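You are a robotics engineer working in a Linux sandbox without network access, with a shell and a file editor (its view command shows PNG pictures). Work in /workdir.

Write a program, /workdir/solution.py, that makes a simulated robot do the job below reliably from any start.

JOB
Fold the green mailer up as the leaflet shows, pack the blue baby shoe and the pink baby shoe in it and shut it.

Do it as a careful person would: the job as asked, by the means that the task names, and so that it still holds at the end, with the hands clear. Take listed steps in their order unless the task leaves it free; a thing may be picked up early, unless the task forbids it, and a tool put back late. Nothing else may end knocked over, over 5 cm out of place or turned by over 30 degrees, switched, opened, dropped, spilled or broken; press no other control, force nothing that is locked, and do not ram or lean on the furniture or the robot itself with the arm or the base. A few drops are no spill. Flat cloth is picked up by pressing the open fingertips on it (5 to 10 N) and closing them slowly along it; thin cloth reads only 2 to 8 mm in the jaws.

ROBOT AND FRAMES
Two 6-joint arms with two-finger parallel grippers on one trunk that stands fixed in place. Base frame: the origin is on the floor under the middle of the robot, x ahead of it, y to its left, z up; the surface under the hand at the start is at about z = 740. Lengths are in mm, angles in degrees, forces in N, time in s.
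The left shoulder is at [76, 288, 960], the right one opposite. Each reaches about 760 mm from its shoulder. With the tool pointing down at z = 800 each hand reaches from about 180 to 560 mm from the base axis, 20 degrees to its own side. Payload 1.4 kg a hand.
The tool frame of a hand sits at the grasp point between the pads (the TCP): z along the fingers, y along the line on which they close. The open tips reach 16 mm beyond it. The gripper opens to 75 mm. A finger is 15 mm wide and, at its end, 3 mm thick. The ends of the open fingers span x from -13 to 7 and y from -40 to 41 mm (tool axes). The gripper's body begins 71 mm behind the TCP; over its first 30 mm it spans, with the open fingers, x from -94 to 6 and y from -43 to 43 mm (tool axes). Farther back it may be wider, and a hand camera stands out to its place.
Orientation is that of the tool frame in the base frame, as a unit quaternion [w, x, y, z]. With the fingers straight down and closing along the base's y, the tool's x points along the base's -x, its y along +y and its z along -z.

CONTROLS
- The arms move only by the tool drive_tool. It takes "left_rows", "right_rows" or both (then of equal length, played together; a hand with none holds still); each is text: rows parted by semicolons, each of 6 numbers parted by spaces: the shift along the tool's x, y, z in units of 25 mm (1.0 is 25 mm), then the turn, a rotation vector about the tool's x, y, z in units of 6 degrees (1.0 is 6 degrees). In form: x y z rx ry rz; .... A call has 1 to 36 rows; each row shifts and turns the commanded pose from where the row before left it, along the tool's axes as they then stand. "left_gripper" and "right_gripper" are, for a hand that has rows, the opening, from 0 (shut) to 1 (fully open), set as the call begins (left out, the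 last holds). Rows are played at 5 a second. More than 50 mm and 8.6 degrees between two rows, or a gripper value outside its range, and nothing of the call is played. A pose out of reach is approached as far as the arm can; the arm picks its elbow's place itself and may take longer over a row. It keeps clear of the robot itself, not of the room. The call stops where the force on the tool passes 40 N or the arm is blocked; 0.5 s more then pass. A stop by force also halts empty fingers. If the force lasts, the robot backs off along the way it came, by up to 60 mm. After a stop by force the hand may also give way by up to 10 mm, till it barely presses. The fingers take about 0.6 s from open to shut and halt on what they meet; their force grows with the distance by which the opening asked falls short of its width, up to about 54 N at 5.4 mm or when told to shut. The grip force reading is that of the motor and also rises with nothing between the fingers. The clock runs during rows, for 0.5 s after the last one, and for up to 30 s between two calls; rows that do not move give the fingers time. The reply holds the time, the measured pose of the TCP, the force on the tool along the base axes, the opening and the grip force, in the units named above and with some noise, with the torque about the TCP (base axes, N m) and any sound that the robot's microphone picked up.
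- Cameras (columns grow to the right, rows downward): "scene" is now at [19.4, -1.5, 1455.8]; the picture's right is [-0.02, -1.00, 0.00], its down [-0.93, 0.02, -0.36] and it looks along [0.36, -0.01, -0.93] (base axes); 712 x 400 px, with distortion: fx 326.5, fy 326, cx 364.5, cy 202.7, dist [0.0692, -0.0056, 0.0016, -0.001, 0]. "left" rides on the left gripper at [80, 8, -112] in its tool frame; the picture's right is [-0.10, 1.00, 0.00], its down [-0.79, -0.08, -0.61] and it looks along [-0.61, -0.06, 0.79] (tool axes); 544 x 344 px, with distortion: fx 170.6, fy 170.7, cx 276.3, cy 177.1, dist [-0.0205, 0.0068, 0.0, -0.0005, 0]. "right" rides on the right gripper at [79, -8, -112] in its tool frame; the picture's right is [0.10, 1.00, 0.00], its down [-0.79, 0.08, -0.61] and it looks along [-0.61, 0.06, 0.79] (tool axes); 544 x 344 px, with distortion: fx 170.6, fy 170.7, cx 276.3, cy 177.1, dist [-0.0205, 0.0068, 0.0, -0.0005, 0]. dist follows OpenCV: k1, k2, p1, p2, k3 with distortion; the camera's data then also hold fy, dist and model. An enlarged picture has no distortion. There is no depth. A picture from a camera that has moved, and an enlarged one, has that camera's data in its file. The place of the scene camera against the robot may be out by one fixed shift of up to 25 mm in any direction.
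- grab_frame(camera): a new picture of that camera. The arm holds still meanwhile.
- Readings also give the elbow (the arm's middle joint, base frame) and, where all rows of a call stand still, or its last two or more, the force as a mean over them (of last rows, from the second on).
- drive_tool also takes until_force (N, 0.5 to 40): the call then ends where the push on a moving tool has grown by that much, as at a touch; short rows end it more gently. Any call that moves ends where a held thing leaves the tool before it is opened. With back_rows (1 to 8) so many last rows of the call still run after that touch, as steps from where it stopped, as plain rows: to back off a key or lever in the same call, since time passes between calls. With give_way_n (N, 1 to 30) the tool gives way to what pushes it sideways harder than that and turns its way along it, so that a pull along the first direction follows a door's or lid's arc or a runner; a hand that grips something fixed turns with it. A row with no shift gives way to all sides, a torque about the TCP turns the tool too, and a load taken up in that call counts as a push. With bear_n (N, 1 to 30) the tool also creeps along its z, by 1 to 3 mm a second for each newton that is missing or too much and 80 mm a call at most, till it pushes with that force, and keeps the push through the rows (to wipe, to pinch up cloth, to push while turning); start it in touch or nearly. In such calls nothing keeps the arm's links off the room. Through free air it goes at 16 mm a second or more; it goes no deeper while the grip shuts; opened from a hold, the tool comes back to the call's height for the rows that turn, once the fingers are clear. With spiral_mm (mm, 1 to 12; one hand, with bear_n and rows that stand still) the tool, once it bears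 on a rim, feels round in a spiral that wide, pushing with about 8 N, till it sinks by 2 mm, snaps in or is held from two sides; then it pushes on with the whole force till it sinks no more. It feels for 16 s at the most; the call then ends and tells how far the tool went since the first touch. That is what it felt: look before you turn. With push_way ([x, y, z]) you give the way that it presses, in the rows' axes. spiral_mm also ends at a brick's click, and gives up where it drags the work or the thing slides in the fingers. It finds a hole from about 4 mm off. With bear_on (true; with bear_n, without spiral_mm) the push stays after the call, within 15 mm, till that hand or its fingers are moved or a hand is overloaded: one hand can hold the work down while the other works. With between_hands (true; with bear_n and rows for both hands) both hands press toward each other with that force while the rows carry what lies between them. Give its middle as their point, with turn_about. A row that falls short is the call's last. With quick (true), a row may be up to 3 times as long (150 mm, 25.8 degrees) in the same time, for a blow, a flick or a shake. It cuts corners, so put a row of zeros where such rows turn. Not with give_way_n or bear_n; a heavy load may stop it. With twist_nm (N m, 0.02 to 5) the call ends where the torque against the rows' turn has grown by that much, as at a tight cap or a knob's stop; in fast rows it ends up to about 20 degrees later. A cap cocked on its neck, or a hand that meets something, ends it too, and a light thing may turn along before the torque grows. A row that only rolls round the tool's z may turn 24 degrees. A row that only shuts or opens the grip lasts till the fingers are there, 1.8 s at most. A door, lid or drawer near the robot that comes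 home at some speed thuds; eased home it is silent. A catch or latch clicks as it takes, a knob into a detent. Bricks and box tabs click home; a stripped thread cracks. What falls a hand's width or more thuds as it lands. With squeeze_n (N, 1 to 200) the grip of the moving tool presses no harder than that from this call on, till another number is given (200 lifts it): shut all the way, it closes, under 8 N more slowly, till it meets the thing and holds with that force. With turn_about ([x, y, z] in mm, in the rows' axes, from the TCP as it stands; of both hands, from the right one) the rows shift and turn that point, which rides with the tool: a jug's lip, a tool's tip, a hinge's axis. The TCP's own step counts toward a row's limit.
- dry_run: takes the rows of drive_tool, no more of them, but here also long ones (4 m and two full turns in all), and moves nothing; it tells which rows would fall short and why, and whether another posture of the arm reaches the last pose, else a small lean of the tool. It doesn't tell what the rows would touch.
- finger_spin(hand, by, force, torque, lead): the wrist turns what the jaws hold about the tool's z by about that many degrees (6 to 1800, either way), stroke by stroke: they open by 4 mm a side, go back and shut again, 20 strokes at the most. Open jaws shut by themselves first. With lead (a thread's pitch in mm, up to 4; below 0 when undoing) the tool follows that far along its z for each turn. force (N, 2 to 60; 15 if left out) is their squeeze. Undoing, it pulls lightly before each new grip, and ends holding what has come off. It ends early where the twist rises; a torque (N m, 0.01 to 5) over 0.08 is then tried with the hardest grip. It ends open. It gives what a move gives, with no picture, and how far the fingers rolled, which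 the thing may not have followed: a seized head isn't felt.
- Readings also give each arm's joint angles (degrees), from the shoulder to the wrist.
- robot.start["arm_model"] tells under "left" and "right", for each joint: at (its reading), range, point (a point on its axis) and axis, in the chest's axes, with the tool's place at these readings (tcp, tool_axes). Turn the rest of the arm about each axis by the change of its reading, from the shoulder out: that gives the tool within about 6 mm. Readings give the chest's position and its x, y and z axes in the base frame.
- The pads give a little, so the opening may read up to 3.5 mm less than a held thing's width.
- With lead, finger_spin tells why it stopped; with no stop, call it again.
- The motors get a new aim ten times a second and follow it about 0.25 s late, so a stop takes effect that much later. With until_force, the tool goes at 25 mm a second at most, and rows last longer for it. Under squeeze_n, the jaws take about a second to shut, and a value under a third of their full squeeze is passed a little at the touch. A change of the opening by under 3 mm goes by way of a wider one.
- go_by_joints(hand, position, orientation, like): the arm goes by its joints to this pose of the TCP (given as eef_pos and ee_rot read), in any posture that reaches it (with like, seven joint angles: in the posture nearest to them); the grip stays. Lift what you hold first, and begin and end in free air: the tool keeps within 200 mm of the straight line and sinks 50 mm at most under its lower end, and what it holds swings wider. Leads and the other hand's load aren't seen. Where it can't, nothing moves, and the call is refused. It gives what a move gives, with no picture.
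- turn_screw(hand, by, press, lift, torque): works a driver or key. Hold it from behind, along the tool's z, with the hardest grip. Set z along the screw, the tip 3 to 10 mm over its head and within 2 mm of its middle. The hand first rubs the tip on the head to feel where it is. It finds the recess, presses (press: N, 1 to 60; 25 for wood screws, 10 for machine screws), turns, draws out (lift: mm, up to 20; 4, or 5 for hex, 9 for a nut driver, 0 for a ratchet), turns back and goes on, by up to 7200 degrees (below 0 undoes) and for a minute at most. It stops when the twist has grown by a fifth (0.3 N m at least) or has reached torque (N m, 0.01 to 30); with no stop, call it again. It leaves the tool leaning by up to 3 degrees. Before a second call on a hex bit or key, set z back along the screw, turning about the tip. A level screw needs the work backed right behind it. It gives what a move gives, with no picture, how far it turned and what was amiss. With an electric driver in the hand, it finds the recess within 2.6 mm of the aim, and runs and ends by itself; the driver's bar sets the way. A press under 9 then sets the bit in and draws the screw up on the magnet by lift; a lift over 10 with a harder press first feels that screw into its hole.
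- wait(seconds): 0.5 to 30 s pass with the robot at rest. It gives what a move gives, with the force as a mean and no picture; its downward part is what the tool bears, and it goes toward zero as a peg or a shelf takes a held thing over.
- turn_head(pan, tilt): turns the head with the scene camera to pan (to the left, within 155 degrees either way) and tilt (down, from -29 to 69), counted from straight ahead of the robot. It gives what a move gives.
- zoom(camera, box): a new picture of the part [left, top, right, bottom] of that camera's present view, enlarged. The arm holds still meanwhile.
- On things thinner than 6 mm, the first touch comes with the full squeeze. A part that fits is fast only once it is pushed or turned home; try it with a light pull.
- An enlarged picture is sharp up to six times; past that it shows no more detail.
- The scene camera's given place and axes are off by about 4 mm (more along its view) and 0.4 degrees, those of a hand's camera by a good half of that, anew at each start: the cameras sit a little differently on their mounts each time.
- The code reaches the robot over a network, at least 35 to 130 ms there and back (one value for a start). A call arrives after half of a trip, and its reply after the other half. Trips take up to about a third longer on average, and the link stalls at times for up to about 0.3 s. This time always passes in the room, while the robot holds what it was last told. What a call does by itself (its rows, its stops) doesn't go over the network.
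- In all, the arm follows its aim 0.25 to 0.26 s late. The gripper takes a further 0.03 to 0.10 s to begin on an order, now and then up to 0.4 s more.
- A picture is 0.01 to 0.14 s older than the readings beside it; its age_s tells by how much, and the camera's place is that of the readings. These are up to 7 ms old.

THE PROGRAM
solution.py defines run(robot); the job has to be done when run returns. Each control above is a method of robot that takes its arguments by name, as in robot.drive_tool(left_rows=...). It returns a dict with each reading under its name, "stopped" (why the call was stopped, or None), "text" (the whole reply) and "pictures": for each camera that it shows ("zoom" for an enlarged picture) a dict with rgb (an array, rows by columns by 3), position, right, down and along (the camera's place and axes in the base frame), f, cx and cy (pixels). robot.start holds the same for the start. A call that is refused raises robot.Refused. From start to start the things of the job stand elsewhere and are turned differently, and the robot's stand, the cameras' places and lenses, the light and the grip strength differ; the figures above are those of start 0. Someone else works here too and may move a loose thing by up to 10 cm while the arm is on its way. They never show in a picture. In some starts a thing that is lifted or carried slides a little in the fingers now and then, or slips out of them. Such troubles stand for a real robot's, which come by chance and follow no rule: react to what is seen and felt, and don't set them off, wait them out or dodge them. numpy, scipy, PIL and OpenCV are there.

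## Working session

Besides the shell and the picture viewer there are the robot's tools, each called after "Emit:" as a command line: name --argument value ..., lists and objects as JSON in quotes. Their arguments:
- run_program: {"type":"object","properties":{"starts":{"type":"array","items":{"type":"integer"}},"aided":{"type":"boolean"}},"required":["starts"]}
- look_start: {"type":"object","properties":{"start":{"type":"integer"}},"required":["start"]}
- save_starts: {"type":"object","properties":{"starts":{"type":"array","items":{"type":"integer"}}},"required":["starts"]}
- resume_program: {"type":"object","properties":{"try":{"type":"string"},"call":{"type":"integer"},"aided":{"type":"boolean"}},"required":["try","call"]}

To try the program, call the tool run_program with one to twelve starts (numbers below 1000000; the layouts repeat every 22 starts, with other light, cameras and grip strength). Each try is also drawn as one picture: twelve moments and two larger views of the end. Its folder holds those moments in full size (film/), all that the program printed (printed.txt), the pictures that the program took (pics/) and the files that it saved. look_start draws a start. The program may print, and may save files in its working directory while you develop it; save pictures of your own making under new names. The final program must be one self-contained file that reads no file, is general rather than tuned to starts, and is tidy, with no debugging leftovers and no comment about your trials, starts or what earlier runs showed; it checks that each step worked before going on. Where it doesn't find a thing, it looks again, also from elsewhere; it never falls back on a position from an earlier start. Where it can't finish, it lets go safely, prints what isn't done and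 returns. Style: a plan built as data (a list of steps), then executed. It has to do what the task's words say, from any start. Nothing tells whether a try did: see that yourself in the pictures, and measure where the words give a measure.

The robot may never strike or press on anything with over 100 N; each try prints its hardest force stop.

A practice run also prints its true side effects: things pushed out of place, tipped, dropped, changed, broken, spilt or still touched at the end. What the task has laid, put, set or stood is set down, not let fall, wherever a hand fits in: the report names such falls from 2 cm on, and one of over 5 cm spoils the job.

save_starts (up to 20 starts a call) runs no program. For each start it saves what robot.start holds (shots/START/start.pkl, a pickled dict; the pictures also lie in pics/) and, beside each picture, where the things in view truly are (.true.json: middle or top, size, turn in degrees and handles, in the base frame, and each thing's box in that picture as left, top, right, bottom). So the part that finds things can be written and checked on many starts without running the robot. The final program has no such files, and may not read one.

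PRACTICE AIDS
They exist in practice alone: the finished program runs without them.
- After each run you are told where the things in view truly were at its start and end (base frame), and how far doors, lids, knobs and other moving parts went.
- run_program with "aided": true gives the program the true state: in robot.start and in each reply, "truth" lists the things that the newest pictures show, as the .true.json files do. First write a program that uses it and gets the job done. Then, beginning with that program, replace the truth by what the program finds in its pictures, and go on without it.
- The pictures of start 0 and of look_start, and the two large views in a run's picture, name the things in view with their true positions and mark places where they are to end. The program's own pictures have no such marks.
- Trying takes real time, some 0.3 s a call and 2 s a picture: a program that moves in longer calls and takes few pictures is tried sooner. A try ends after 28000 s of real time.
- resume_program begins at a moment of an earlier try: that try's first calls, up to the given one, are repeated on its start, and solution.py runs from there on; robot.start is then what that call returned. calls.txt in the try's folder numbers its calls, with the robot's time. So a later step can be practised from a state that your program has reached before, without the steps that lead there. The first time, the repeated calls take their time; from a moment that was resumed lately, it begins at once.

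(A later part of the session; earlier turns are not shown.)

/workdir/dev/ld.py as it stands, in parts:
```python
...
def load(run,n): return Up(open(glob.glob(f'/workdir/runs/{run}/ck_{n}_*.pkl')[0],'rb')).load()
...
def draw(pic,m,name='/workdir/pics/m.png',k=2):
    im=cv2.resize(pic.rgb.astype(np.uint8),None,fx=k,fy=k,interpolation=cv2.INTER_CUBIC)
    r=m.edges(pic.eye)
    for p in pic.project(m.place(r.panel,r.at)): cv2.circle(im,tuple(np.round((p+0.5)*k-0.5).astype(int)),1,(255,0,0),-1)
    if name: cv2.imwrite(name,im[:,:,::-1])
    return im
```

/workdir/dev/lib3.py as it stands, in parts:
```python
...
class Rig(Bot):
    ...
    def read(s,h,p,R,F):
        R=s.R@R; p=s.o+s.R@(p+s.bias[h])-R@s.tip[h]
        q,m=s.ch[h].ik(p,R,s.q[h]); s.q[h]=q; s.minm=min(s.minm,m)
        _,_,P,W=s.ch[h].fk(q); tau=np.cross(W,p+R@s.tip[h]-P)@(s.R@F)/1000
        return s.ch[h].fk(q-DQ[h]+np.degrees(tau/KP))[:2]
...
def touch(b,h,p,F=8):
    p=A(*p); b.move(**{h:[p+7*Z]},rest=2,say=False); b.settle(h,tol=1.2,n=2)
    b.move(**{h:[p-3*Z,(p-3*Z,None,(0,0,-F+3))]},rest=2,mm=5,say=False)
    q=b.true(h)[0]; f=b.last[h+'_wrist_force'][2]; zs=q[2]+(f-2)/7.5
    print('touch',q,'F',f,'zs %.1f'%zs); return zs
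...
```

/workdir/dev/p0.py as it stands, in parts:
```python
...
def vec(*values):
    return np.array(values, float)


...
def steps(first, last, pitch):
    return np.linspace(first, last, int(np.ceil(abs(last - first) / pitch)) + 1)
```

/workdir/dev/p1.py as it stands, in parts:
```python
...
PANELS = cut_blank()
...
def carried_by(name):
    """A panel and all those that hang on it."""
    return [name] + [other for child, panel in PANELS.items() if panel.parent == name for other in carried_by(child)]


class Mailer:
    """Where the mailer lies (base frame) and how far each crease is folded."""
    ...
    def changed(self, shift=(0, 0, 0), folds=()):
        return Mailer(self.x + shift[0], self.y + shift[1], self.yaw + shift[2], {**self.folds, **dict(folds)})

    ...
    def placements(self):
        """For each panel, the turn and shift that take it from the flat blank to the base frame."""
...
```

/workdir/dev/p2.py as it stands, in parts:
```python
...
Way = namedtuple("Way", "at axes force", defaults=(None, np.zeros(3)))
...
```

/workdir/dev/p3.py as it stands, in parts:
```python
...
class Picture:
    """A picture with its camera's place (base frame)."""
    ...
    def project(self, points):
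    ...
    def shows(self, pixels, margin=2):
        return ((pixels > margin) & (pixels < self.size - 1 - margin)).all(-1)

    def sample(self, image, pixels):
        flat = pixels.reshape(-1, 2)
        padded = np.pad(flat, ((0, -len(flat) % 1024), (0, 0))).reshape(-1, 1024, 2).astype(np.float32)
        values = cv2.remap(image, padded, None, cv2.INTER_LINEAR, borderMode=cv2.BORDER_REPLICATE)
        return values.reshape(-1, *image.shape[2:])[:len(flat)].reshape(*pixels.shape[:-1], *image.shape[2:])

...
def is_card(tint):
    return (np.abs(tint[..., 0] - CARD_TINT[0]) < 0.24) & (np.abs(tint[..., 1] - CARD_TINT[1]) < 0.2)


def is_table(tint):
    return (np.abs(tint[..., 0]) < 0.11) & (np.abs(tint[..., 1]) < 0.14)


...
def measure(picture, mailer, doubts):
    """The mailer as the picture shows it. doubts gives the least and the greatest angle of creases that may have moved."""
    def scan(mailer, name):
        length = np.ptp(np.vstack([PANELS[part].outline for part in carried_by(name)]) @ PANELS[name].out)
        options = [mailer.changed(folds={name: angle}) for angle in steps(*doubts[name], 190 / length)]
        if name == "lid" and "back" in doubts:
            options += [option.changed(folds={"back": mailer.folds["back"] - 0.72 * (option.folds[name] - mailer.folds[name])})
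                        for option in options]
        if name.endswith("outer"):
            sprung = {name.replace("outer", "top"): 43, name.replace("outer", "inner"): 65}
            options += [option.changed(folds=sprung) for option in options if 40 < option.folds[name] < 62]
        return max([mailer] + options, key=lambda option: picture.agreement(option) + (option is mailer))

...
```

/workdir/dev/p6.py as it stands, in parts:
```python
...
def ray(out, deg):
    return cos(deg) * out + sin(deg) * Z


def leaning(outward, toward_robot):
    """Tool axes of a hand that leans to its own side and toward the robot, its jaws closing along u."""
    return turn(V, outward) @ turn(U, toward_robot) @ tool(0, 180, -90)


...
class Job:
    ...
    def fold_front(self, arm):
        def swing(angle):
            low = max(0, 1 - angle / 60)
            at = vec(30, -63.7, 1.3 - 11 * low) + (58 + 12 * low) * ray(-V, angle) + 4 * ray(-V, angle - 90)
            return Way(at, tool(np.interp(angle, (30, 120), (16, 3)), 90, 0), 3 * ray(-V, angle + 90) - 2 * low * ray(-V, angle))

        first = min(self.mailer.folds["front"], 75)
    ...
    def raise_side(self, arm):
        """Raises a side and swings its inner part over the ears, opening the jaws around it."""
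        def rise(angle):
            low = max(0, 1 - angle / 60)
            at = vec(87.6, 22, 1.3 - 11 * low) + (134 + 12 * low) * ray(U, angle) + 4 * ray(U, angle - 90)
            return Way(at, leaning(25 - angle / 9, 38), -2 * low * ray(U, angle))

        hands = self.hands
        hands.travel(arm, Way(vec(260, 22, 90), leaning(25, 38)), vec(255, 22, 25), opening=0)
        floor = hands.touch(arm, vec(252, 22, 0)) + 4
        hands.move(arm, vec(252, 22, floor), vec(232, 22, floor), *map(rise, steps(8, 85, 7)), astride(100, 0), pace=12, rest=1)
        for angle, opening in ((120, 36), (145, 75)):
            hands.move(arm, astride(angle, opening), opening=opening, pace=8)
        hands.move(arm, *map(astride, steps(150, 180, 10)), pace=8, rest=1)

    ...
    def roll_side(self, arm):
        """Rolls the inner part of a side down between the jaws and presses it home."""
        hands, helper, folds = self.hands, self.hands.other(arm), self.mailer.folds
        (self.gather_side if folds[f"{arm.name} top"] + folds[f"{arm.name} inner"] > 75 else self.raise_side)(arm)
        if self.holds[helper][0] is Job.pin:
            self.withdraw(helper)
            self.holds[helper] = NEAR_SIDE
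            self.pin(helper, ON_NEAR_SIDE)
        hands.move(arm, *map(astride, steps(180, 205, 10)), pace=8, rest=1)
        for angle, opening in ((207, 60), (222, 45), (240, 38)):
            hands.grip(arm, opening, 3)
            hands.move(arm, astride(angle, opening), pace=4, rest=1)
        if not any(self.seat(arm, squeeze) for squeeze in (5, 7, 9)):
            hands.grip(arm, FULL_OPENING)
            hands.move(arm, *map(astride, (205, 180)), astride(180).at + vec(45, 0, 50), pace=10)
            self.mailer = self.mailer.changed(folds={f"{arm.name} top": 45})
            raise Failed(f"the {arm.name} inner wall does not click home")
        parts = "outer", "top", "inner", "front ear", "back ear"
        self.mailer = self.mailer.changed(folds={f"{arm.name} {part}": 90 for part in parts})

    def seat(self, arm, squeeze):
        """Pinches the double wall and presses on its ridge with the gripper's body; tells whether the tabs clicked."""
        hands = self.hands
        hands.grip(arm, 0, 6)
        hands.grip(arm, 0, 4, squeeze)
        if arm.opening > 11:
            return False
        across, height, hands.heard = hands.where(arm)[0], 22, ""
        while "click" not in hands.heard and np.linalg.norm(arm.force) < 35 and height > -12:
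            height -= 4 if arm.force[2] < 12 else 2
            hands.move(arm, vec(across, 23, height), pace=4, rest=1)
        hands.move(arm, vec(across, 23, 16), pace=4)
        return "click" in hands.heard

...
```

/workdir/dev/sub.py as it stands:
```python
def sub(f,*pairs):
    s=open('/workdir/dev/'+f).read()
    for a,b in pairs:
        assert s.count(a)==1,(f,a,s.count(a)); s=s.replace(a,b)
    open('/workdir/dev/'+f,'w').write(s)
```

```bash
cd /workdir/dev; sed -n '/^class Picture/,/^def measure/p' p3.py; cat ld.py
```

```text
class Picture:
    """A picture with its camera's place (base frame)."""

    def __init__(self, shot, wood=None):
        self.rgb = shot["rgb"].astype(np.float32)
        self.eye = vec(*shot["position"])
        self.axes = Rotation.from_matrix(np.array([shot["right"], shot["down"], shot["along"]], float).T).as_matrix()
        self.focal = vec(shot["f"], shot.get("fy") or shot["f"])
        self.centre = vec(shot["cx"], shot["cy"])
        self.dist = np.zeros(5) if shot.get("dist") is None else vec(*shot["dist"])
        self.size = vec(*self.rgb.shape[1::-1])
        self.logs = np.log(cv2.GaussianBlur(self.rgb, (0, 0), 0.8) + 4)
        tint = self.logs[..., [1]] - self.logs[..., [0, 2]]
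        woody = (tint[..., 0] < -0.08) & (tint[..., 1] > 0.15) & (tint[..., 1] < 0.6)
        self.wood = np.median(tint[woody], 0) if woody.mean() > 0.05 else vec(-0.2, 0.32) if wood is None else wood
        self.tint = (tint - self.wood).astype(np.float32)
        self.green = cv2.GaussianBlur(self.rgb[..., 1] - float(np.exp(self.wood[0])) * self.rgb[..., 0], (0, 0), 0.6)

    def project(self, points):
        local = (points - self.eye) @ self.axes
        depth = np.maximum(local[..., 2], 1e-3)
        x, y = np.clip(local[..., 0] / depth, -2.5, 2.5), np.clip(local[..., 1] / depth, -2.5, 2.5)
        k1, k2, p1, p2, k3 = self.dist
        r2 = x * x + y * y
        k = 1 + r2 * (k1 + r2 * (k2 + r2 * k3))
        bent = [x * k + 2 * p1 * x * y + p2 * (r2 + 2 * x * x), y * k + p1 * (r2 + 2 * y * y) + 2 * p2 * x * y]
        return self.centre + self.focal * np.stack(bent, -1)

    def shows(self, pixels, margin=2):
        return ((pixels > margin) & (pixels < self.size - 1 - margin)).all(-1)

    def sample(self, image, pixels):
        flat = pixels.reshape(-1, 2)
        padded = np.pad(flat, ((0, -len(flat) % 1024), (0, 0))).reshape(-1, 1024, 2).astype(np.float32)
        values = cv2.remap(image, padded, None, cv2.INTER_LINEAR, borderMode=cv2.BORDER_REPLICATE)
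        return values.reshape(-1, *image.shape[2:])[:len(flat)].reshape(*pixels.shape[:-1], *image.shape[2:])

    def seen_from(self, eye, axes):
        moved = copy(self)
        moved.eye, moved.axes = eye, axes
        return moved

    def across(self, mailer, rim):
        """Where rim points show, the direction across the rim in the picture, and the pixels that a mm makes there."""
        at, ahead, beyond = (mailer.place(rim.panel, rim.at + step) for step in (0, rim.along, rim.out))
        pixels = self.project(at)
        normal = (self.project(ahead) - pixels)[:, ::-1] * [1, -1]
        normal /= np.linalg.norm(normal, axis=1)[:, None] + 1e-9
        normal *= np.where(((self.project(beyond) - pixels) * normal).sum(1) < 0, -1, 1)[:, None]
        return pixels, normal, self.focal[0] / np.maximum((at - self.eye) @ self.axes[:, 2], 100)

    def find_edges(self, mailer, rim, reach):
        """Seeks, across each rim point and up to `reach` mm off, where card ends and table begins."""
        pixels, normal, scale = self.across(mailer, rim)
        span = int(reach * scale.max(initial=0)) + 4
        offsets = np.arange(-span, span + 0.1, 0.5)
        probes = pixels[:, None] + normal[:, None] * offsets[:, None]
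        green, tint = self.sample(self.green, probes), self.sample(self.tint, probes)
        edge = is_card(tint[:, :-12]) & is_table(tint[:, 12:]) & self.shows(probes[:, :-12]) & self.shows(probes[:, 12:])
        edge &= np.abs(offsets[6:-6]) < reach * scale[:, None] + 1
        first = ((green[:, 4:-8] - green[:, 8:-4] + 1) * edge).argmax(1)
        rows = np.arange(len(pixels))
        slope = green[rows[:, None], first[:, None] + np.arange(13)]
        level = (slope[:, 0] + slope[:, -1]) / 2
        last = np.clip((slope < level[:, None]).argmax(1), 1, 12)
        high, low = slope[rows, last - 1], slope[rows, last]
        offset = offsets[first] + 0.5 * (last - 1 + np.clip((high - level) / np.maximum(high - low, 1e-6), 0, 1))
        found = Edges(rim.panel, rim.at, pixels + normal * offset[:, None], normal / scale[:, None])
        return select(found, edge[rows, first])

    def misses(self, mailer, edges):
        """How many mm the mailer's rims lie off the edges that were found for them."""
        return ((self.project(mailer.place(edges.panel, edges.at)) - edges.pixels) * edges.normals).sum(1)

    def agreement(self, mailer):
        """The length of edge that the mailer explains in the picture, less that which it wrongly expects."""
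        pixels, normal, scale = self.across(mailer, mailer.edges(self.eye))
        probes = pixels[:, None] + normal[:, None] * vec(-2.2, -1.2, 0, 1.2, 2.2)[:, None]
        tint, light = self.sample(self.tint, probes), self.sample(self.logs, probes)[..., 1]
        change = np.hypot(1.5 * (tint[:, :3, 0] - tint[:, 2:, 0]), light[:, :3] - light[:, 2:]) * [0.8, 1, 0.9]
        gain = np.tanh(change.max(1) / 0.3) * is_card(tint).any(1) - 0.35 * (is_card(tint) | is_table(tint)).all(1)
        crowd = np.maximum(1 - cdist(pixels, pixels) / (5 * np.median(scale)), 0).sum(1)
        within = self.project(mailer.place(RIMS.panel, RIMS.at - 6 * RIMS.out))
        return (gain * self.shows(pixels) / crowd).sum() - 0.7 * is_table(self.sample(self.tint, within)).sum()


def is_card(tint):
    return (np.abs(tint[..., 0] - CARD_TINT[0]) < 0.24) & (np.abs(tint[..., 1] - CARD_TINT[1]) < 0.2)


def is_table(tint):
    return (np.abs(tint[..., 0]) < 0.11) & (np.abs(tint[..., 1]) < 0.14)


def fit(scenes, spreads, reaches, names=PANELS, start=0):
    """The values, each within about its spread, for which the mailers lie best on the edges in their pictures.

    scenes(values) gives pairs of a picture and a mailer.
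    """
    def misses(scaled):
        found = np.concatenate([picture.misses(mailer, seen)
                                for (picture, mailer), seen in zip(scenes(scaled * spreads), edges)]) / tolerance
        return np.r_[0.6 * np.sign(found) * np.sqrt(np.log1p(found ** 2)), scaled]

    scaled = start / spreads
    for reach in reaches:
        tolerance = max(reach / 4, 1.5)
        edges = [picture.find_edges(mailer, mailer.outline(picture.eye, names), reach)
                 for picture, mailer in scenes(scaled * spreads)]
        scaled = least_squares(misses, scaled, method="lm", ftol=2e-3, max_nfev=8 * len(scaled) + 8).x
    return scaled * spreads


class TopView:
    """The table as a picture shows it, laid out on a grid of the base frame."""
    CELL = 4.0
    XS, YS = np.arange(40, 1000, CELL), np.arange(-800, 800, CELL)
    POINTS = np.stack(np.meshgrid(XS, YS, [TABLE_Z], indexing="ij"), -1)[:, :, 0]

    def __init__(self, picture):
        pixels = picture.project(self.POINTS)
        self.eye = picture.eye
        self.seen = picture.shows(pixels)
        self.tint = picture.sample(picture.tint, pixels)
        self.card, self.table = is_card(self.tint) & self.seen, is_table(self.tint) & self.seen

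    @classmethod
    def stamp(cls, mailer, eye=vec(0, 0, 1e6), half=125):
        """What the mailer hides of the table from an eye, as a mask around the cell of its origin."""
        mask = np.zeros((2 * half + 1,) * 2, np.uint8)
        for name, (rot, shift) in mailer.placements.items():
            rays = PANELS[name].outline @ rot.T + shift - eye
            corners = (eye + rays * (TABLE_Z - eye[2]) / rays[:, 2:] - mailer.origin)[:, 1::-1] / cls.CELL + half
            cv2.fillPoly(mask, [np.round(corners * 16).astype(np.int32)], 1, shift=4)
        return mask

    @staticmethod
    def overlap(field, stamp):
        return cv2.filter2D(field.astype(np.float32), -1, stamp.astype(np.float32), borderType=cv2.BORDER_CONSTANT)

    def find(self, mailer, turns, within):
        """The mailer, shifted and turned so that it covers most card and least table."""
        field, best = self.card * 1.0 - self.table, (-np.inf,)
        far = np.linalg.norm(self.POINTS - mailer.origin, axis=-1) > within
        for swing in turns:
            scores = self.overlap(field, self.stamp(mailer.changed((0, 0, swing)), self.eye))
            scores[far] = -np.inf
            i, j = np.unravel_index(scores.argmax(), scores.shape)
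            best = max(best, (scores[i, j], self.XS[i] - mailer.x, self.YS[j] - mailer.y, swing))
        return mailer.changed(best[1:])


def measure(picture, mailer, doubts):
import pickle,sys,glob,io
for f in ('p0','p1','p2','p3','p4','p5','p6','p7'): exec(open(f'/workdir/dev/{f}.py').read())
np.set_printoptions(precision=1, suppress=True, linewidth=200)
class Up(pickle.Unpickler):
    def persistent_load(s,k): return None if k=='robot' else eval(k)
def load(run,n): return Up(open(glob.glob(f'/workdir/runs/{run}/ck_{n}_*.pkl')[0],'rb')).load()
import json
from PIL import Image
def shot(run,call):
    d=glob.glob(f'/workdir/runs/{run}')[0]
    z=sorted(glob.glob(d+'/pics/*zoom.png')); zc=[int(l.split()[0]) for l in open(d+'/calls.txt') if l.split()[-1]=='zoom']
    M=dict(zip(zc[::-1],z[::-1])); f=M[call]; j=json.load(open(f[:-3]+'json')); j['rgb']=np.array(Image.open(f).convert('RGB')); return j
def draw(pic,m,name='/workdir/pics/m.png',k=2):
    im=cv2.resize(pic.rgb.astype(np.uint8),None,fx=k,fy=k,interpolation=cv2.INTER_CUBIC)
    r=m.edges(pic.eye)
    for p in pic.project(m.place(r.panel,r.at)): cv2.circle(im,tuple(np.round((p+0.5)*k-0.5).astype(int)),1,(255,0,0),-1)
    if name: cv2.imwrite(name,im[:,:,::-1])
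    return im
```

```bash
cd /workdir/dev; cat > lk.py <<'E'
exec(open('/workdir/dev/ld.py').read())
def look(run,n):
    sh,wood,m,doubts,true,res,t=pickle.load(open(f'/workdir/runs/{run}/look_{n}.pkl','rb'))
    return Picture(sh,wood),Mailer(*m),doubts,true,res
def sheet(ims,cols,w=520):
    ims=[cv2.resize(i,(w,int(w*i.shape[0]/i.shape[1])),interpolation=cv2.INTER_AREA) for i in ims]; h=max(i.shape[0] for i in ims)
    ims=[np.pad(i,((0,h-i.shape[0]),(0,0),(0,0))) for i in ims]; ims+=[0*ims[0]]*(-len(ims)%cols)
    cv2.imwrite('/workdir/pics/m.png',np.vstack([np.hstack(ims[k:k+cols]) for k in range(0,len(ims),cols)])[:,:,::-1])
if __name__=='__main__' and sys.argv[0].endswith('lk.py'):
    ims=[]
    for a in sys.argv[2:]:
        run,n=a.split(':'); pic,m,d,true,res=look(run,n); r=measure(pic,m,d); ims.append(draw(pic,r,None))
        print(a,{k:(round(m.folds[k]),round(r.folds[k]),round(true.get(k,999))) for k in ['back',*d]})
    sheet(ims,int(sys.argv[1]))
E
ls ../runs/088_start10/look* | tail -6 | tr '\n' ' '; python3 lk.py 3 088_start19:640 088_start19:671 088_start19:732 088_start10:576 088_start10:602 088_start10:638
```

```text
../runs/088_start10/look_525.pkl ../runs/088_start10/look_546.pkl ../runs/088_start10/look_576.pkl ../runs/088_start10/look_602.pkl ../runs/088_start10/look_638.pkl ../runs/088_start10/look_669.pkl 088_start19:640 {'back': (85, 85, 84), 'lid': (-2, -2, -1), 'left wing': (85, 85, 85), 'right wing': (0, 86, 999), 'tuck': (0, 1, 999)}
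088_start19:671 {'back': (85, 86, 999), 'lid': (-2, 19, 999), 'left wing': (85, 89, 85), 'right wing': (86, 98, 83), 'tuck': (1, 0, 999)}
088_start19:732 {'back': (92, 92, 84), 'lid': (13, 96, 0)}
088_start10:576 {'back': (85, 85, 999), 'lid': (2, 22, 999), 'left wing': (82, 101, 82), 'right wing': (92, 101, 90), 'tuck': (0, 0, 999)}
088_start10:602 {'back': (84, 85, 999), 'lid': (22, 21, 999), 'left wing': (101, 101, 82), 'right wing': (101, 101, 89), 'tuck': (0, 9, 999)}
088_start10:638 {'back': (87, 86, 86), 'lid': (21, 1, 0)}
```

View /workdir/pics/m.png

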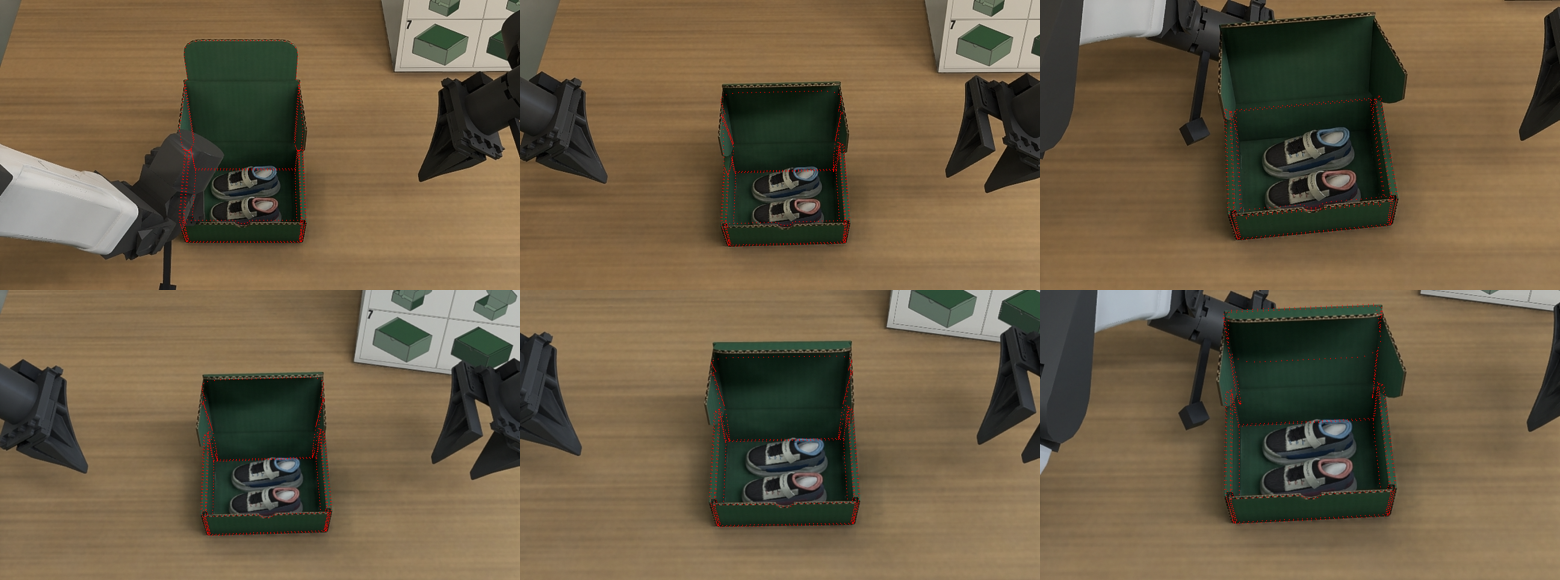

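```bash
cd /workdir/dev; python3 - <<'E'
from sub import sub
sub('p3.py',('''        return (gain * self.shows(pixels) / crowd).sum() - 0.7 * is_table(self.sample(self.tint, within)).sum()
''','''        return ((gain * self.shows(pixels) / crowd).sum() - 0.7 * is_table(self.sample(self.tint, within)).sum()
                + self.card_covered(mailer, carried_by("back")) / np.median(scale) ** 2 / 200)

    def card_covered(self, mailer, names):
        """How many pixels of the card's colour the base and the named panels cover."""
        mask = np.zeros(self.card.shape, np.uint8)
        for name in ("base", *names):
            rot, shift = mailer.placements[name]
            cv2.fillPoly(mask, [(self.project(PANELS[name].outline @ rot.T + shift) * 8).astype(np.int32)], 1, shift=4)
        return 4 * np.count_nonzero(mask & self.card)
'''),
('''        self.tint = (tint - self.wood).astype(np.float32)
''','''        self.tint = (tint - self.wood).astype(np.float32)
        self.card = is_card(self.tint[::2, ::2])
'''),
('''"""The length of edge that the mailer explains in the picture, less that which it wrongly expects."""''','''"""How much edge and card the mailer explains in the picture, less what it wrongly expects."""'''),
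('''        if name.endswith("outer"):''','''        if name == "lid" and "tuck" in doubts:
            options += [option.changed(folds={"tuck": 50}) for option in options]
        if name.endswith("outer"):'''))
E
cat > t27.py <<'E'
exec(open('lk.py').read())
import time
tot={}; t0=time.time(); n=0
for f in sorted(glob.glob('/workdir/runs/088_*/look_*.pkl'))[::1]:
    run=f.split('/')[-2]; k=f[:-4].split('_')[-1]; pic,m,d,true,res=look(run,k)
    if 'lid' not in d or run.endswith('20') and int(k)>600: continue
    if 'tuck' not in d and len(d)>1 and n%3: n+=1; continue
    n+=1
    if len(d)==1: d={'lid':(-6,98),'tuck':(30,100),'left wing':(50,110),'right wing':(50,110)}
    r=measure(pic,m,d)
    bad={c:(round(res[c]),round(r.folds[c]),round(true[c])) for c in ['back',*d] if c in true and max(abs(r.folds[c]-true[c]),abs(res[c]-true[c]))>8}
    if bad or r.folds['tuck']>10: print(run[4:],k,bad,'tuck %.0f lid %.0f'%(r.folds['tuck'],r.folds['lid']))
print(n,time.time()-t0)
E
python3 t27.py | tr -d "'"
```

```text
start10 576 {left wing: (101, 83, 82), right wing: (101, 92, 90)} tuck 43 lid 6
start10 602 {left wing: (101, 83, 82), right wing: (101, 92, 89)} tuck 49 lid 6
start10 638 {left wing: (101, 83, 82), right wing: (101, 73, 72)} tuck 49 lid 1
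start10 669 {left wing: (101, 83, 82), right wing: (101, 73, 72)} tuck 50 lid 2
start11 483 {left inner: (90, 90, 100)} tuck 0 lid -1
start15 672 {right inner: (128, 128, 20)} tuck 0 lid -1
start18 572 {left wing: (98, 83, 82)} tuck 45 lid 3
start18 598 {left wing: (98, 83, 82)} tuck 45 lid 5
start18 634 {left wing: (98, 83, 82), right wing: (95, 83, 81)} tuck 58 lid 7
start18 665 {left wing: (98, 83, 82), right wing: (95, 83, 81)} tuck 58 lid 7
start19 671 {right wing: (98, 86, 83)} tuck 50 lid 3
start19 697 {left wing: (104, 87, 85), right wing: (98, 86, 83)} tuck 50 lid -3
start19 732 {back: (92, 91, 84), lid: (96, -5, 0), left wing: (104, 89, 85), right wing: (98, 98, 67)} tuck 38 lid -5
start20 292 {right front ear: (-4, -4, -13)} tuck 0 lid 0
start21 477 {left inner: (90, 90, 100)} tuck 0 lid -2
start21 638 {right wing: (104, 82, 80)} tuck 48 lid -0
start21 664 {left wing: (101, 89, 85), right wing: (98, 98, 80)} tuck -3 lid 8
start21 701 {back: (95, 92, 87), lid: (6, -5, 4), left wing: (101, 86, 85), right wing: (98, 79, 76)} tuck 61 lid -5
start21 732 {back: (97, 93, 87), lid: (2, -5, 4), left wing: (101, 86, 85), right wing: (98, 80, 76)} tuck 50 lid -5
start6 591 {right wing: (98, 110, 91)} tuck 52 lid 2
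start6 617 {} tuck 45 lid 5
start6 652 {right wing: (98, 80, 78)} tuck 58 lid 8
start6 684 {right wing: (98, 74, 74)} tuck 58 lid 7
start7 484 {left inner: (90, 90, 100)} tuck 0 lid -2
start7 671 {right wing: (101, 74, 73)} tuck 38 lid 9
start7 695 {right wing: (101, 76, 73)} tuck 46 lid 4
start7 731 {right wing: (101, 59, 58)} tuck 55 lid -1
start7 763 {right wing: (101, 59, 58)} tuck 50 lid -2
166 334.81740736961365
```

```bash
cd /workdir/runs; f() { awk -v a=$2 -v b=$3 '$1>=a && $1<=b' $1/trace.txt | sed -E 's/ q\[[^]]*\]//g' | awk -F'|' -v k=$4 '{print $1 "|" $k ($4?$4:"")}' | tr -s ' ' | cut -c1-140; }; grep -v -e errors -e stroke 088_start15/log.txt | sed -n '/left back ear/,$p' | head -16 | cut -c1-170; f 088_start15 405 451 3
```

```text
fold the left back ear in [303 568s] 384,7,-91 d(-11,-6,-0) bac=64/63 LBear=88/-6 Lwin=25/22
stand the back wall upright [309 588s] 384,7,-91 d(-11,-6,-0) bac=84/84
fold the left front ear in [316 622s] 384,7,-91 d(-11,-6,-0) fro=82/79 LFear=88/-9
fold the right back ear in [332 673s] 384,7,-91 d(-10,-6,-0) bac=63/63 RBear=91/-6 LFear=88/93 LBear=88/86
stand the back wall upright [346 708s] 384,7,-91 d(-10,-6,-0) bac=84/84 RBear=91/88
fold the right front ear in [362 755s] 383,7,-91 d(-11,-6,-0) RFear=88/-9
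stand the front wall upright [376 793s] 383,7,-91 d(-11,-6,-0) fro=87/87 RFear=88/92
  FAILED fold the right wall over the ears until it clicks :: the right inner wall does not click home [] [451 911s] 383,7,-91 d(-11,-6,-0) Rtop=45/1
    [451]  l aim [148.    0.    3.2] err [ 1.  -5.6 -5.6] F [ 1.1  1.1 19.8] w0
    [451]  r aim [108.   22.  117.7] err [0.2 3.7 1.9] F [-1.   1.2 -1.6] w75
    peek  [452 911s] 383,7,-91 d(-1,-4,3) RFear=88/88 Rout=0/4
stand the back wall upright [476 960s] 373,5,-94 d(-11,-6,0) Rout=4/-0 Rinn=129/20
  FAILED fold the right wall over the ears until it clicks :: the right inner wall does not click home [] [548 1068s] 374,5,-94 d(-10,-6,0) Rout=4/4
    [548]  l aim [148.   -0.    3.2] err [ 1.1 -6.9 -5.8] F [ 0.1  2.6 22.2] w0
    [548]  r aim [108.   22.  117.7] err [-0.7  0.8  3. ] F [-2.1  1.7 -0.5] w75
    peek  [549 1068s] 374,5,-94 d(8,-6,5) RBear=91/85
405 851.2 roll_side | r [64.7 22. 38.6] e[0.1 -0.3 1.5] F[-0.1 -0.4 0.9] w45 
406 852.5 roll_side>grip | r [64.7 22. 38.6] e[0.4 0. 1.2] F[0.7 -0.6 1.8] w38 
407 854.1 roll_side | r [74.8 22. 27.4] e[0.6 0.7 2.3] F[0. -0.9 1.6] w38 
408 856.1 seat>grip | r [74.8 22. 27.4] e[5.7 0.9 1.5] F[2.7 -2.2 3.6] w2 
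409 857.5 seat>grip | r [74.8 22. 27.4] e[5.4 1. 1.4] F[2.3 -2.9 1.3] w3 
410 858.8 roll_side>seat | r [80.2 23. 18. ] e[3.6 -1. 2. ] F[0.1 -4.7 7.5] w3 
411 860.0 roll_side>seat | r [80.2 23. 14. ] e[3.6 0.2 2.9] F[2.1 -2.6 7.6] w3 
412 861.2 roll_side>seat | r [80.2 23. 10. ] e[3.3 1.5 3.6] F[1.4 -2.5 8.8] w3 
413 862.4 roll_side>seat | r [80.2 23. 6. ] e[2.8 2.3 4.6] F[2.1 -4.5 10.1] w3 
414 863.6 roll_side>seat | r [80.2 23. 2. ] e[2.3 4.6 7.5] F[1.6 -1.8 15.2] w3 
415 864.5 roll_side>seat | r [80.2 23. 0. ] e[1.6 7.6 8.7] F[2.3 -3. 14.5] w3 
416 865.5 roll_side>seat | r [80.2 23. -2. ] e[1.2 8.1 10.3] F[2.4 -4.4 18.9] w3 
417 866.5 roll_side>seat | r [80.2 23. -4. ] e[1.6 8.5 11.4] F[4.8 -8.1 27.4] w3 
418 867.5 roll_side>seat | r [80.2 23. -6. ] e[2.4 8.2 11.7] F[4.7 -8. 30.1] w3 
419 868.4 roll_side>seat | r [80.2 23. -8. ] e[3.2 7.5 11.8] F[5.1 -8.9 30.8] w3 
420 869.4 roll_side>seat | r [80.2 23. -10. ] e[2.9 7.4 13.2] F[6.3 -9. 33.8] w3 
421 871.5 roll_side>seat | r [80.2 23. 16. ] e[1.1 7.2 1. ] F[0.1 3.2 0.3] w3 
422 873.2 seat>grip | r [80.2 23. 16. ] e[2.7 4.6 0.2] F[-1.4 2.4 0.7] w2 
423 874.6 seat>grip | r [80.2 23. 16. ] e[2.8 4.5 0.2] F[-0.7 2.5 0.1] w3 
424 875.6 roll_side>seat | r [83. 23. 18.] e[1.8 4.1 0.2] F[-3. 3.1 0.2] w3 
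425 876.8 roll_side>seat | r [83. 23. 14.] e[2.4 3.9 3.2] F[0.1 0.7 0.1] w3 
426 877.9 roll_side>seat | r [83. 23. 10.] e[2.8 3.7 3.4] F[-0.4 1.1 1.6] w3 
427 879.1 roll_side>seat | r [83. 23. 6.] e[3.2 2.7 3.5] F[0.7 -2.6 7.1] w3 
428 880.3 roll_side>seat | r [83. 23. 2.] e[3.8 2.3 5.7] F[2. -4.2 15.5] w3 
429 881.2 roll_side>seat | r [83. 23. 0.] e[3.3 3.6 7.1] F[3.5 -3.5 18.5] w3 
430 882.2 roll_side>seat | r [83. 23. -2.] e[2.9 5.8 8.4] F[3.8 -3.9 19.1] w3 
431 883.2 roll_side>seat | r [83. 23. -4.] e[2.3 8.1 9.5] F[3.5 -4.5 20.6] w3 
432 884.2 roll_side>seat | r [83. 23. -6.] e[2. 8. 10.9] F[6.1 -8.7 30. ] w3 
433 885.1 roll_side>seat | r [83. 23. -8.] e[2.8 7.8 11.1] F[5.6 -8.6 30.3] w3 
434 886.1 roll_side>seat | r [83. 23. -10.] e[3.3 7.9 11.9] F[4.8 -8.1 31. ] w3 
435 887.1 roll_side>seat | r [83. 23. -12.] e[3.3 8.3 12.5] F[5. -10.1 31.6] w3 
436 889.2 roll_side>seat | r [83. 23. 16.] e[2.6 5.2 0.9] F[-2.1 4.4 0. ] w3 
437 891.0 seat>grip | r [83. 23. 16.] e[3.9 2.7 0.3] F[-1.8 3.2 0. ] w2 
438 892.4 seat>grip | r [83. 23. 16.] e[3.9 2.5 0.2] F[-1.6 2.3 -0.1] w3 
439 893.7 roll_side>seat | r [86.9 23. 18. ] e[2.7 2.2 -0.5] F[-1. 1.5 0.5] w3 
440 894.9 roll_side>seat | r [86.9 23. 14. ] e[2.7 1.3 1.7] F[-0.1 0.5 0. ] w3 
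441 896.1 roll_side>seat | r [86.9 23. 10. ] e[3.1 1.3 2.4] F[0.6 -0.1 1.5] w3 
442 897.3 roll_side>seat | r [86.9 23. 6. ] e[4.1 1.3 3.2] F[0.3 -0.3 2.1] w3 
443 898.4 roll_side>seat | r [86.9 23. 2. ] e[3.8 0.2 3.6] F[2.4 -5.3 9.2] w3 
444 899.6 roll_side>seat | r [86.9 23. -2. ] e[4.1 0.4 5.7] F[4.2 -9.8 17.4] w3 
445 900.6 roll_side>seat | r [86.9 23. -4. ] e[4.2 0.1 7.2] F[4.4 -8.7 22.8] w3 
446 901.5 roll_side>seat | r [86.9 23. -6. ] e[4.4 0.1 8.6] F[5.3 -10.3 29.4] w3 
447 902.5 roll_side>seat | r [86.9 23. -8. ] e[5.3 -0.3 8.4] F[5.9 -12.8 31.4] w3 
448 903.5 roll_side>seat | r [86.9 23. -10. ] e[5.7 -0.6 8.5] F[4.9 -12.1 32.6] w3 
449 905.5 roll_side>seat | r [86.9 23. 16. ] e[2.6 2. -0.9] F[-1.5 1.7 0.1] w3 
450 907.4 roll_side>grip | r [86.9 23. 16. ] e[2.5 1.5 0.5] F[-2.5 1.3 -1.4] w75 
451 910.9 roll_side | r [108. 22. 117.7] e[0.2 3.7 1.9] F[-1. 1.2 -1.6] w75 
```

```bash
cd /workdir/dev; cat > tr.sh <<'E'
#!/bin/bash
# tr.sh RUN from to l|r
k=2; [ $4 = r ] && k=3
awk -v a=$2 -v b=$3 '$1>=a && $1<=b' /workdir/runs/$1/trace.txt | sed -E 's/ q\[[^]]*\]/@/g' | awk -F'|' -v k=$k '{split($k,p,"@"); split($3,q,"@"); print $1 p[1] q[2]}' | tr -s ' ' | cut -c1-${5:-150}
E
chmod +x tr.sh; ./tr.sh 088_start15 384 398 r; grep -n raise_side ../runs/088_start15/trace.txt | grep -A1 touch | sed -E 's/ q\[[^]]*\]//g' | awk -F'|' '{print $1 $3}' | tr -s ' ' | tail -14;  grep 'right inner' ../runs/088_start15/log.txt | head -3| cut -c1-150; echo; ./tr.sh 088_start10 330 362 r | grep raise; grep errors ../runs/088_start15/log.txt
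```

```text
385 816.1 roll_side>raise_side r [255. 22. 25.] e[-0.5 -7.9 -3.2] F[0.1 0.9 1.2] w0 
386 817.3 raise_side>touch r [252. 22. 12.6] e[-0.2 -2.1 -0.5] F[1.3 0.1 2.2] w0 
387 818.3 touch>settle r [252. 22. 12.6] e[-0.1 0.2 0.4] F[1.2 -1.4 1.3] w0 
388 819.6 raise_side>touch r [252. 22. 6.6] e[-0.3 -0.4 -0.2] F[1. -0.3 2.2] w0 
389 821.0 raise_side>touch r [252. 22. 2.6] e[-0.8 -0.4 1.9] F[7.4 -13.1 22.6] w0 
390 827.7 roll_side>raise_side r [79.7 22. 126.9] e[0.5 -0.2 -0.6] F[1.5 -1.7 -0.1] w0 
391 828.8 roll_side>raise_side r [78.6 22. 118. ] e[2.4 -1. -0.3] F[-0.4 -0.2 1.7] w36 
392 830.0 roll_side>raise_side r [77.6 22. 99. ] e[2.6 -0.9 1.5] F[-0.4 -0.6 1.1] w75 
393 832.1 roll_side>raise_side r [63. 22. 67.7] e[1.3 0.3 1.2] F[0.8 0.9 1.8] w75 
394 833.5 withdraw>let_go r [63. 22. 67.7] e[1.3 0.4 1.2] F[0.6 -0.2 1.6] w75 
395 836.5 roll_side>withdraw r [63. 22. 67.7] e[1.2 0.3 1. ] F[-0.5 -0. 1.5] w75 
396 837.3 roll_side>withdraw r [63. 22. 67.7] e[1.3 0.2 1. ] F[0.4 -0.6 1.4] w75 
397 839.1 roll_side>pin r [63. 22. 67.7] e[1.3 0.1 0.9] F[0.4 -0.8 1.4] w75 
398 840.9 pin>press r [63. 22. 67.7] e[1.3 0.1 0.8] F[0.8 0. 0.8] w75 
325:386 817.3 raise_side>touch r [252. 22. 12.6] e[-0.2 -2.1 -0.5] F[1.3 0.1 2.2] w0 
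327:388 819.6 raise_side>touch r [252. 22. 6.6] e[-0.3 -0.4 -0.2] F[1. -0.3 2.2] w0 
328:389 821.0 raise_side>touch r [252. 22. 2.6] e[-0.8 -0.4 1.9] F[7.4 -13.1 22.6] w0 
329:390 827.7 roll_side>raise_side r [79.7 22. 126.9] e[0.5 -0.2 -0.6] F[1.5 -1.7 -0.1] w0 
  FAILED lift the edge of the right inner flap :: it measures right inner 2 degrees [] [135 222s] 382,0,-90 d(-11,-7,0)
lift the edge of the right inner f [153 247s] 382,0,-90 d(-11,-7,0) Rinn=19/20
  FAILED fold the right wall over the ears until it clicks :: the right inner wall does not click home [] [451 911s] 383,7,-91 d(-11,-6,-0) Rtop=45/1

355 809.8 roll_side>raise_side r [255. 22. 25.] e[-0.8 -7.7 -4.1] F[1.1 0.2 1.5] w0 
356 811.0 raise_side>touch r [252. 22. 12.6] e[-1. -3. -2.1] F[0.8 -1. 1.8] w0 
359 814.7 raise_side>touch r [252. 22. 6.6] e[0.4 -0.9 0.4] F[0.2 -0.7 2.5] w0 
360 816.2 raise_side>touch r [252. 22. 2.6] e[-0.8 -1.6 1.1] F[2.3 -4.5 8.9] w0 
361 823.0 roll_side>raise_side r [79.7 22. 126.9] e[3.5 -0.3 -0.5] F[2.4 -1.8 0.6] w0 
362 824.0 roll_side>raise_side r [78.6 22. 118. ] e[3. -0. 0.6] F[-0.3 0.1 2.7] w36 
  errors [ 0.2 -0.6  1.5  0.1  0.9 -1.1  3.7  3.9 -0.2 -0.6  0.2 -5.  -6.  -0.5 -2.3 -8.1 -0.3 -0.3  0. ] misfit [0.7 0.9 0.9 0.9 0.7 0.7 1.1 1.1 0.8]
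learn the right arm's errors [28 44s] 431,-113,9 d(-12,-5,-1)
  errors [  0.1  -1.    1.4  -3.8  -0.4   0.6 -10.4 -11.2  -1.6   0.3   0.1  -5.3  -6.6  -3.4   2.6  -3.6   0.1  -0.1  -0.1] misfit [0.7 0.9 0.9 0.8 0.8 0.7 1.4 1.1 0.6]
learn the left arm's errors [50 82s] 431,-113,9 d(-12,-5,-1)
```

```bash
cd /workdir/dev; python3 - <<'E'
from sub import sub
sub('p6.py',('''            low = max(0, 1 - angle / 60)
            at = vec(87.6, 22, 1.3 - 11 * low) + (134 + 12 * low) * ray(U, angle) + 4 * ray(U, angle - 90)
            return Way(at, leaning(25 - angle / 9, 38), -2 * low * ray(U, angle))
''','''            at = vec(87.6, 22, 0) + np.interp(angle, (4, 24), (143, 128)) * ray(U, angle)
            return Way(at, leaning(25 - angle / 9, 38), -2 * max(0, 1 - angle / 60) * ray(U, angle))
'''),('vec(232, 22, floor), *map(rise, steps(8, 85, 7))','vec(232, 22, floor), *map(rise, steps(5, 85, 6))'),
('hands.touch(arm, vec(252, 22, 0)) + 4','hands.touch(arm, vec(252, 22, 0)) + 3'),
('        if arm.opening > 11:\n','        if not 6 < arm.opening < 11:\n'),
('''            self.mailer = self.mailer.changed(folds={f"{arm.name} top": 45})
''',''))
sub('p3.py',('''            sprung = {name.replace("outer", "top"): 43, name.replace("outer", "inner"): 65}
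            options += [option.changed(folds=sprung) for option in options if 40 < option.folds[name] < 62]
''','''            rest = name.replace("outer", "top"), name.replace("outer", "inner")
            options += [option.changed(folds=zip(rest, (43, 65) if option.folds[name] > 35 else (0, 18))) for option in options]
'''))
E
echo F19; ./tr.sh 088_start19 256 264 l 220; ./tr.sh 088_start19 262 263 r 100; echo G11; grep -n 'stopped' ../runs/088_start11/trace.txt | cut -c1-20; n=$(grep 'stopped' ../runs/088_start11/trace.txt | head -1 | cut -d' ' -f1); ./tr.sh 088_start11 $((n-7)) $n l 110; echo E20; ./tr.sh 088_start20 478 526 l 110 | grep -v -e park -e settle; echo E7; ./tr.sh 088_start7 520 529 l 110| grep -v -e park -e settle
```

```text
F19
256 433.6 pry l [62. -134. -0.6] e[0.4 -0.5 -0.9] F[0.8 -7.2 1.4] w60 
257 434.6 pry l [62. -134. -0.6] e[0.5 -0.4 -1.1] F[-0.3 -7. 3.7] w60 
258 436.2 pry l [62. -134. -0.6] e[1.1 0.4 -1.5] F[-2.2 -9.5 9.9] w61 
259 437.6 pry l [62. -134. -0.6] e[1.5 1.7 -1.4] F[-1.6 -14.3 12.6] w61 
260 438.6 pry l [62. -134. -0.6] e[1.8 1.5 -1.7] F[-2.6 -13.4 16.7] w61 
261 442.3 pry l [62. -87.7 65.5] e[-1.6 12.9 -5.4] F[2.3 -1.3 -0.1] w60 
262 443.9 pry l [62. -97. 90.9] e[-0.1 6.5 -4.4] F[-0.3 0.7 -1.3] w60 
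263 444.8 withdraw l [228.5 -16.2 125. ] e[-166.6 -47.2 -21.6] F[0.1 0.4 -1.7] w60 
262 443.9 pry r [-47.6 50.6 5. ] e[-0.2 -19.2 -11.5] F[2.4 2.7 24.6] w0 
263 444.8 withdraw r [-47.6 50.6 5. ] e[-0.2 -19.2 -11.5] F[1.8 3. 24.6] w0 
G11
208:253 426.1 lift_b
246 416.7 lift_back l [155. 210. 25.] e[-0.6 -1.5 3.2] F[-0.6 -4.2 1.8] w75 
247 417.9 lift_back>touch l [152. 210. 12.6] e[-0.5 -3.3 2.3] F[-0.1 -4.7 1.6] w75 
248 419.0 touch>settle l [152. 210. 12.6] e[-0.2 1. 1.5] F[-0.2 -3.3 1.9] w75 
249 420.0 touch>settle l [152. 210. 12.6] e[-0.1 0.2 0.5] F[1.4 0.1 1.2] w75 
250 421.4 lift_back>touch l [152. 210. 6.6] e[-0.1 -0.6 -0.5] F[-0.1 -4.3 0.4] w75 
251 422.9 lift_back>touch l [152. 210. 2.6] e[0.2 -0.5 -0. ] F[-0.7 -3.4 1.1] w75 
252 424.3 lift_back>touch l [152. 210. -1.4] e[-0.5 -0.6 0.1] F[1.5 -5.1 4.3] w75 
253 426.1 lift_back l [114. 210. 0.] e[18.8 3.5 0.2] F[-0.1 -2.9 0.5] w75 stopped in row 6 (left hand): the fo
E20
478 1028.4 pack>pick_up l [295. 55.3 70. ] e[0. -1.2 1.7] F[-0. -0.5 0.9] w75 
480 1031.8 pack>pick_up l [295. 55.3 18. ] e[-0.5 0.8 0.2] F[-0.3 -1.6 1.8] w75 
481 1035.7 pick_up>grip l [295. 55.3 18. ] e[0.3 1. -0.8] F[-0.2 1.2 2. ] w44 
482 1036.7 pack>pick_up l [295. 55.3 33. ] e[0.5 1.8 -5.5] F[-0.5 0.9 -1.4] w44 
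483 1040.8 pack>bring_beside l [270. -10. 33.] e[0.3 -4.1 -1. ] F[-0.1 2.2 -1.9] w44 
484 1041.7 pack l [270. -10. 33.] e[0.3 -2.3 -1.5] F[0.4 2.6 -2.4] w44 
486 1047.8 pack l [0. 5. 110.] e[-2. -0. -0.2] F[2. -2.7 -0.5] w44 
488 1051.7 pack l [0. 22. 38.] e[4.5 -2.5 0.7] F[0.8 -2.9 1.1] w44 
489 1053.0 pack>set_down l [0. 22. 28.6] e[3.3 -1.6 1.6] F[-0.3 0.2 1.2] w44 
490 1054.0 pack>set_down l [0. 22. 24.6] e[3.7 -1.9 1.1] F[0.7 -1.4 1.3] w44 
491 1055.1 pack>set_down l [0. 22. 21.6] e[2.3 -1.2 1.9] F[-0.8 -0.5 1.6] w43 
492 1056.1 pack>set_down l [0. 22. 18.6] e[1.8 -0.4 2.6] F[-0. -1.3 4.1] w43 
493 1058.8 set_down>grip l [0. 22. 18.6] e[1.3 -0.2 3.1] F[-0.9 -0.2 0.4] w53 
494 1061.1 pack>set_down l [12.9 2.2 110.6] e[0.9 1.7 -1.8] F[-0.6 -0.1 -1.1] w53 
495 1063.6 pack l [220. -20. 130.] e[3.4 0.2 -1.2] F[-0.4 0.2 -1.6] w53 
499 1065.4 recover>clear_hands l [219.7 -20.1 130. ] e[1.6 0.7 -0.7] F[0.8 1.5 0.1] w53 
502 1070.8 recover>clear_hands l [340.5 -130.3 210. ] e[0.2 1.4 -0.8] F[-1. -1.7 -0.4] w53 
514 1082.7 pack>pick_up l [6. 31.3 110. ] e[-1.8 -0.2 0.6] F[1.9 -2.4 0. ] w75 
516 1084.6 pack>pick_up l [-1.9 29.3 110. ] e[1.4 -2.3 -2. ] F[-1.5 3.3 0.5] w75 
518 1086.5 pack>pick_up l [-3.9 23.8 110. ] e[-0.5 1.4 0.4] F[1.3 -1.7 0.1] w75 
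520 1088.5 pack>pick_up l [-2.6 22.7 70. ] e[0.4 -1. 2.6] F[0.4 -0.3 1.6] w75 
522 1091.8 pack>pick_up l [-2.6 22.7 18. ] e[0.4 -0.7 -0.4] F[-0.4 -0.3 2.7] w75 
523 1095.8 pick_up>grip l [-2.6 22.7 18. ] e[-0.9 2.8 -0.4] F[0.9 -1.1 1. ] w42 
524 1096.9 pack>pick_up l [-2.6 22.7 33. ] e[-1.1 1.8 -5.8] F[-0.1 0.4 -1.9] w42 
525 1100.1 pack>bring_beside l [270. -10. 33.] e[-136.5 30.8 -1. ] F[0.2 -1.9 -0.2] w20 stopped in row 13 (lef
E7
520 1052.9 pack>pick_up l [457.4 23.3 110. ] e[-0.7 1.6 0.2] F[-2. -3.5 0.3] w75 
522 1054.6 pack>pick_up l [456.2 20.5 70. ] e[-0.7 1.2 0.1] F[0.3 -0.1 1.7] w75 
523 1056.8 pack>pick_up l [456.2 20.5 18. ] e[0.6 -0.9 1.4] F[-0.5 -0.7 1.1] w75 
524 1061.7 pick_up>grip l [456.2 20.5 18. ] e[0.6 -1.6 -0.7] F[-0.2 -0.2 0.8] w35 
525 1062.7 pack>pick_up l [456.2 20.5 33. ] e[0.7 -0.1 -4.4] F[0.6 2. -2. ] w35 
526 1066.7 pack>bring_beside l [270. -10. 33.] e[-1.2 -5.1 -1. ] F[0.1 2.4 -1.8] w35 
527 1067.5 pack l [270. -10. 33.] e[-1.6 -3.5 -1. ] F[0.9 -1.5 -1.3] w35 
529 1072.0 pack l [0. 5. 110.] e[110. -28.4 -0.1] F[-1.2 2. 0.2] w17 stopped in row 18 (left hand): the held t
```

```bash
cd /workdir/dev; grep -e '^  front' -e picked -e 'set down' ../runs/088_start16/log.txt | head -3 | cut -c1-260; grep -e '^  front' -e picked -e 'set down' -e 'pack' ../runs/088_start20/log.txt | cut -c1-230; grep -e picked -e 'set down' -e 'pack' ../runs/088_start7/log.txt | cut -c1-130
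```

```text
  front 182.0 left 412.0 route [[358.0, -2.0, -53.0], [360.0, 40.0, -53.0], [360.0, 40.0, -90.0], [441.0, 79.0, -90.0]] gap 28 [('pink', [363.0, -368.0], 360), ('blue', [321.0, 266.0], 215)]
  picked [323.  264.5 740. ] 217 [331.0, 274.0, 768.0]
  set down [323.  264.5 848. ]
  front 194.0 left 468.0 route [[486.0, 44.0, -127.0], [460.0, 80.0, -127.0], [460.0, 80.0, -90.0], [451.0, 91.0, -90.0]] gap 16 [('blue', [398.0, 380.0], 318), ('pink', [380.0, -445.0], 260)]
  front 194.0 left 468.0 route [[486.0, 44.0, -127.0], [460.0, 80.0, -127.0], [460.0, 80.0, -90.0], [451.0, 91.0, -90.0]] gap 16 [('blue', [318.0, 387.0], 323), ('pink', [380.0, -445.0], 260)]
  picked [319.3 384.8 740. ] 323 [317.0, 389.0, 768.0]
  set down [448. 432. 851.]
  picked [454.5 390.6 740. ] 372 [449.0, 390.0, 757.0]
  set down [396.  109.6 850.6]
  FAILED pack the blue shoe :: the blue shoe does not show in the box [] [497 1064s] 394,97,-91 d(2,4,-0) LBear=90/90 Lwin=-1/-2 Lout=90/90
  picked [416.1  94.  740. ] 271 [414.0, 100.0, 760.0]
  FAILED pack the blue shoe :: the thing slipped out of the fingers ['pack:1512', 'bring_beside:1502', 'travel:479', 'move:388', 'g:1775', 'move_together:396', 'follow:422'] [525 1100s] 393,97,-91 d(0,4,-0) lid=-1/-3
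  picked [392.9 107.7 740. ] 281 [388.0, 111.0, 760.0]
  FAILED pack the blue shoe :: the thing slipped out of the fingers ['pack:1512', 'bring_beside:1502', 'travel:479', 'move:388', 'g:1775', 'move_together:396', 'follow:422'] [598 1226s] 388,92,-90 d(2,5,0) tilt1
  set down [392.7 291.1 861. ]
  picked [ 506.1 -260.5  740. ] 187 [502.0, -261.0, 768.0]
  set down [ 480. -344.  845.]
  picked [373.4 445.3 740. ] 164 [365.0, 456.0, 768.0]
  set down [368. 464. 851.]
  FAILED pack the blue shoe :: the fingers shut beside the blue shoe ['pack:1508', 'g:1775'] [502 1037s] 411,16,-91 d(10,-4,-1) LF
  picked [436.5 473.5 740. ] 181 [429.0, 485.0, 768.0]
  FAILED pack the blue shoe :: the thing slipped out of the fingers ['pack:1515', 'move:388', 'g:1775', 'move_together:396', 'foll
  picked [413.6 159.9 740. ] 55 [402.0, 160.0, 768.0]
  set down [414.1  30.3 853.6]
pack the blue shoe [567 1129s] 412,18,-91 d(11,-2,-1)
  picked [ 483.8 -347.3  740. ] 180 [480.0, -349.0, 768.0]
  set down [393.8   4.9 849.5]
pack the pink shoe [599 1180s] 412,18,-91 d(11,-2,-1)
```

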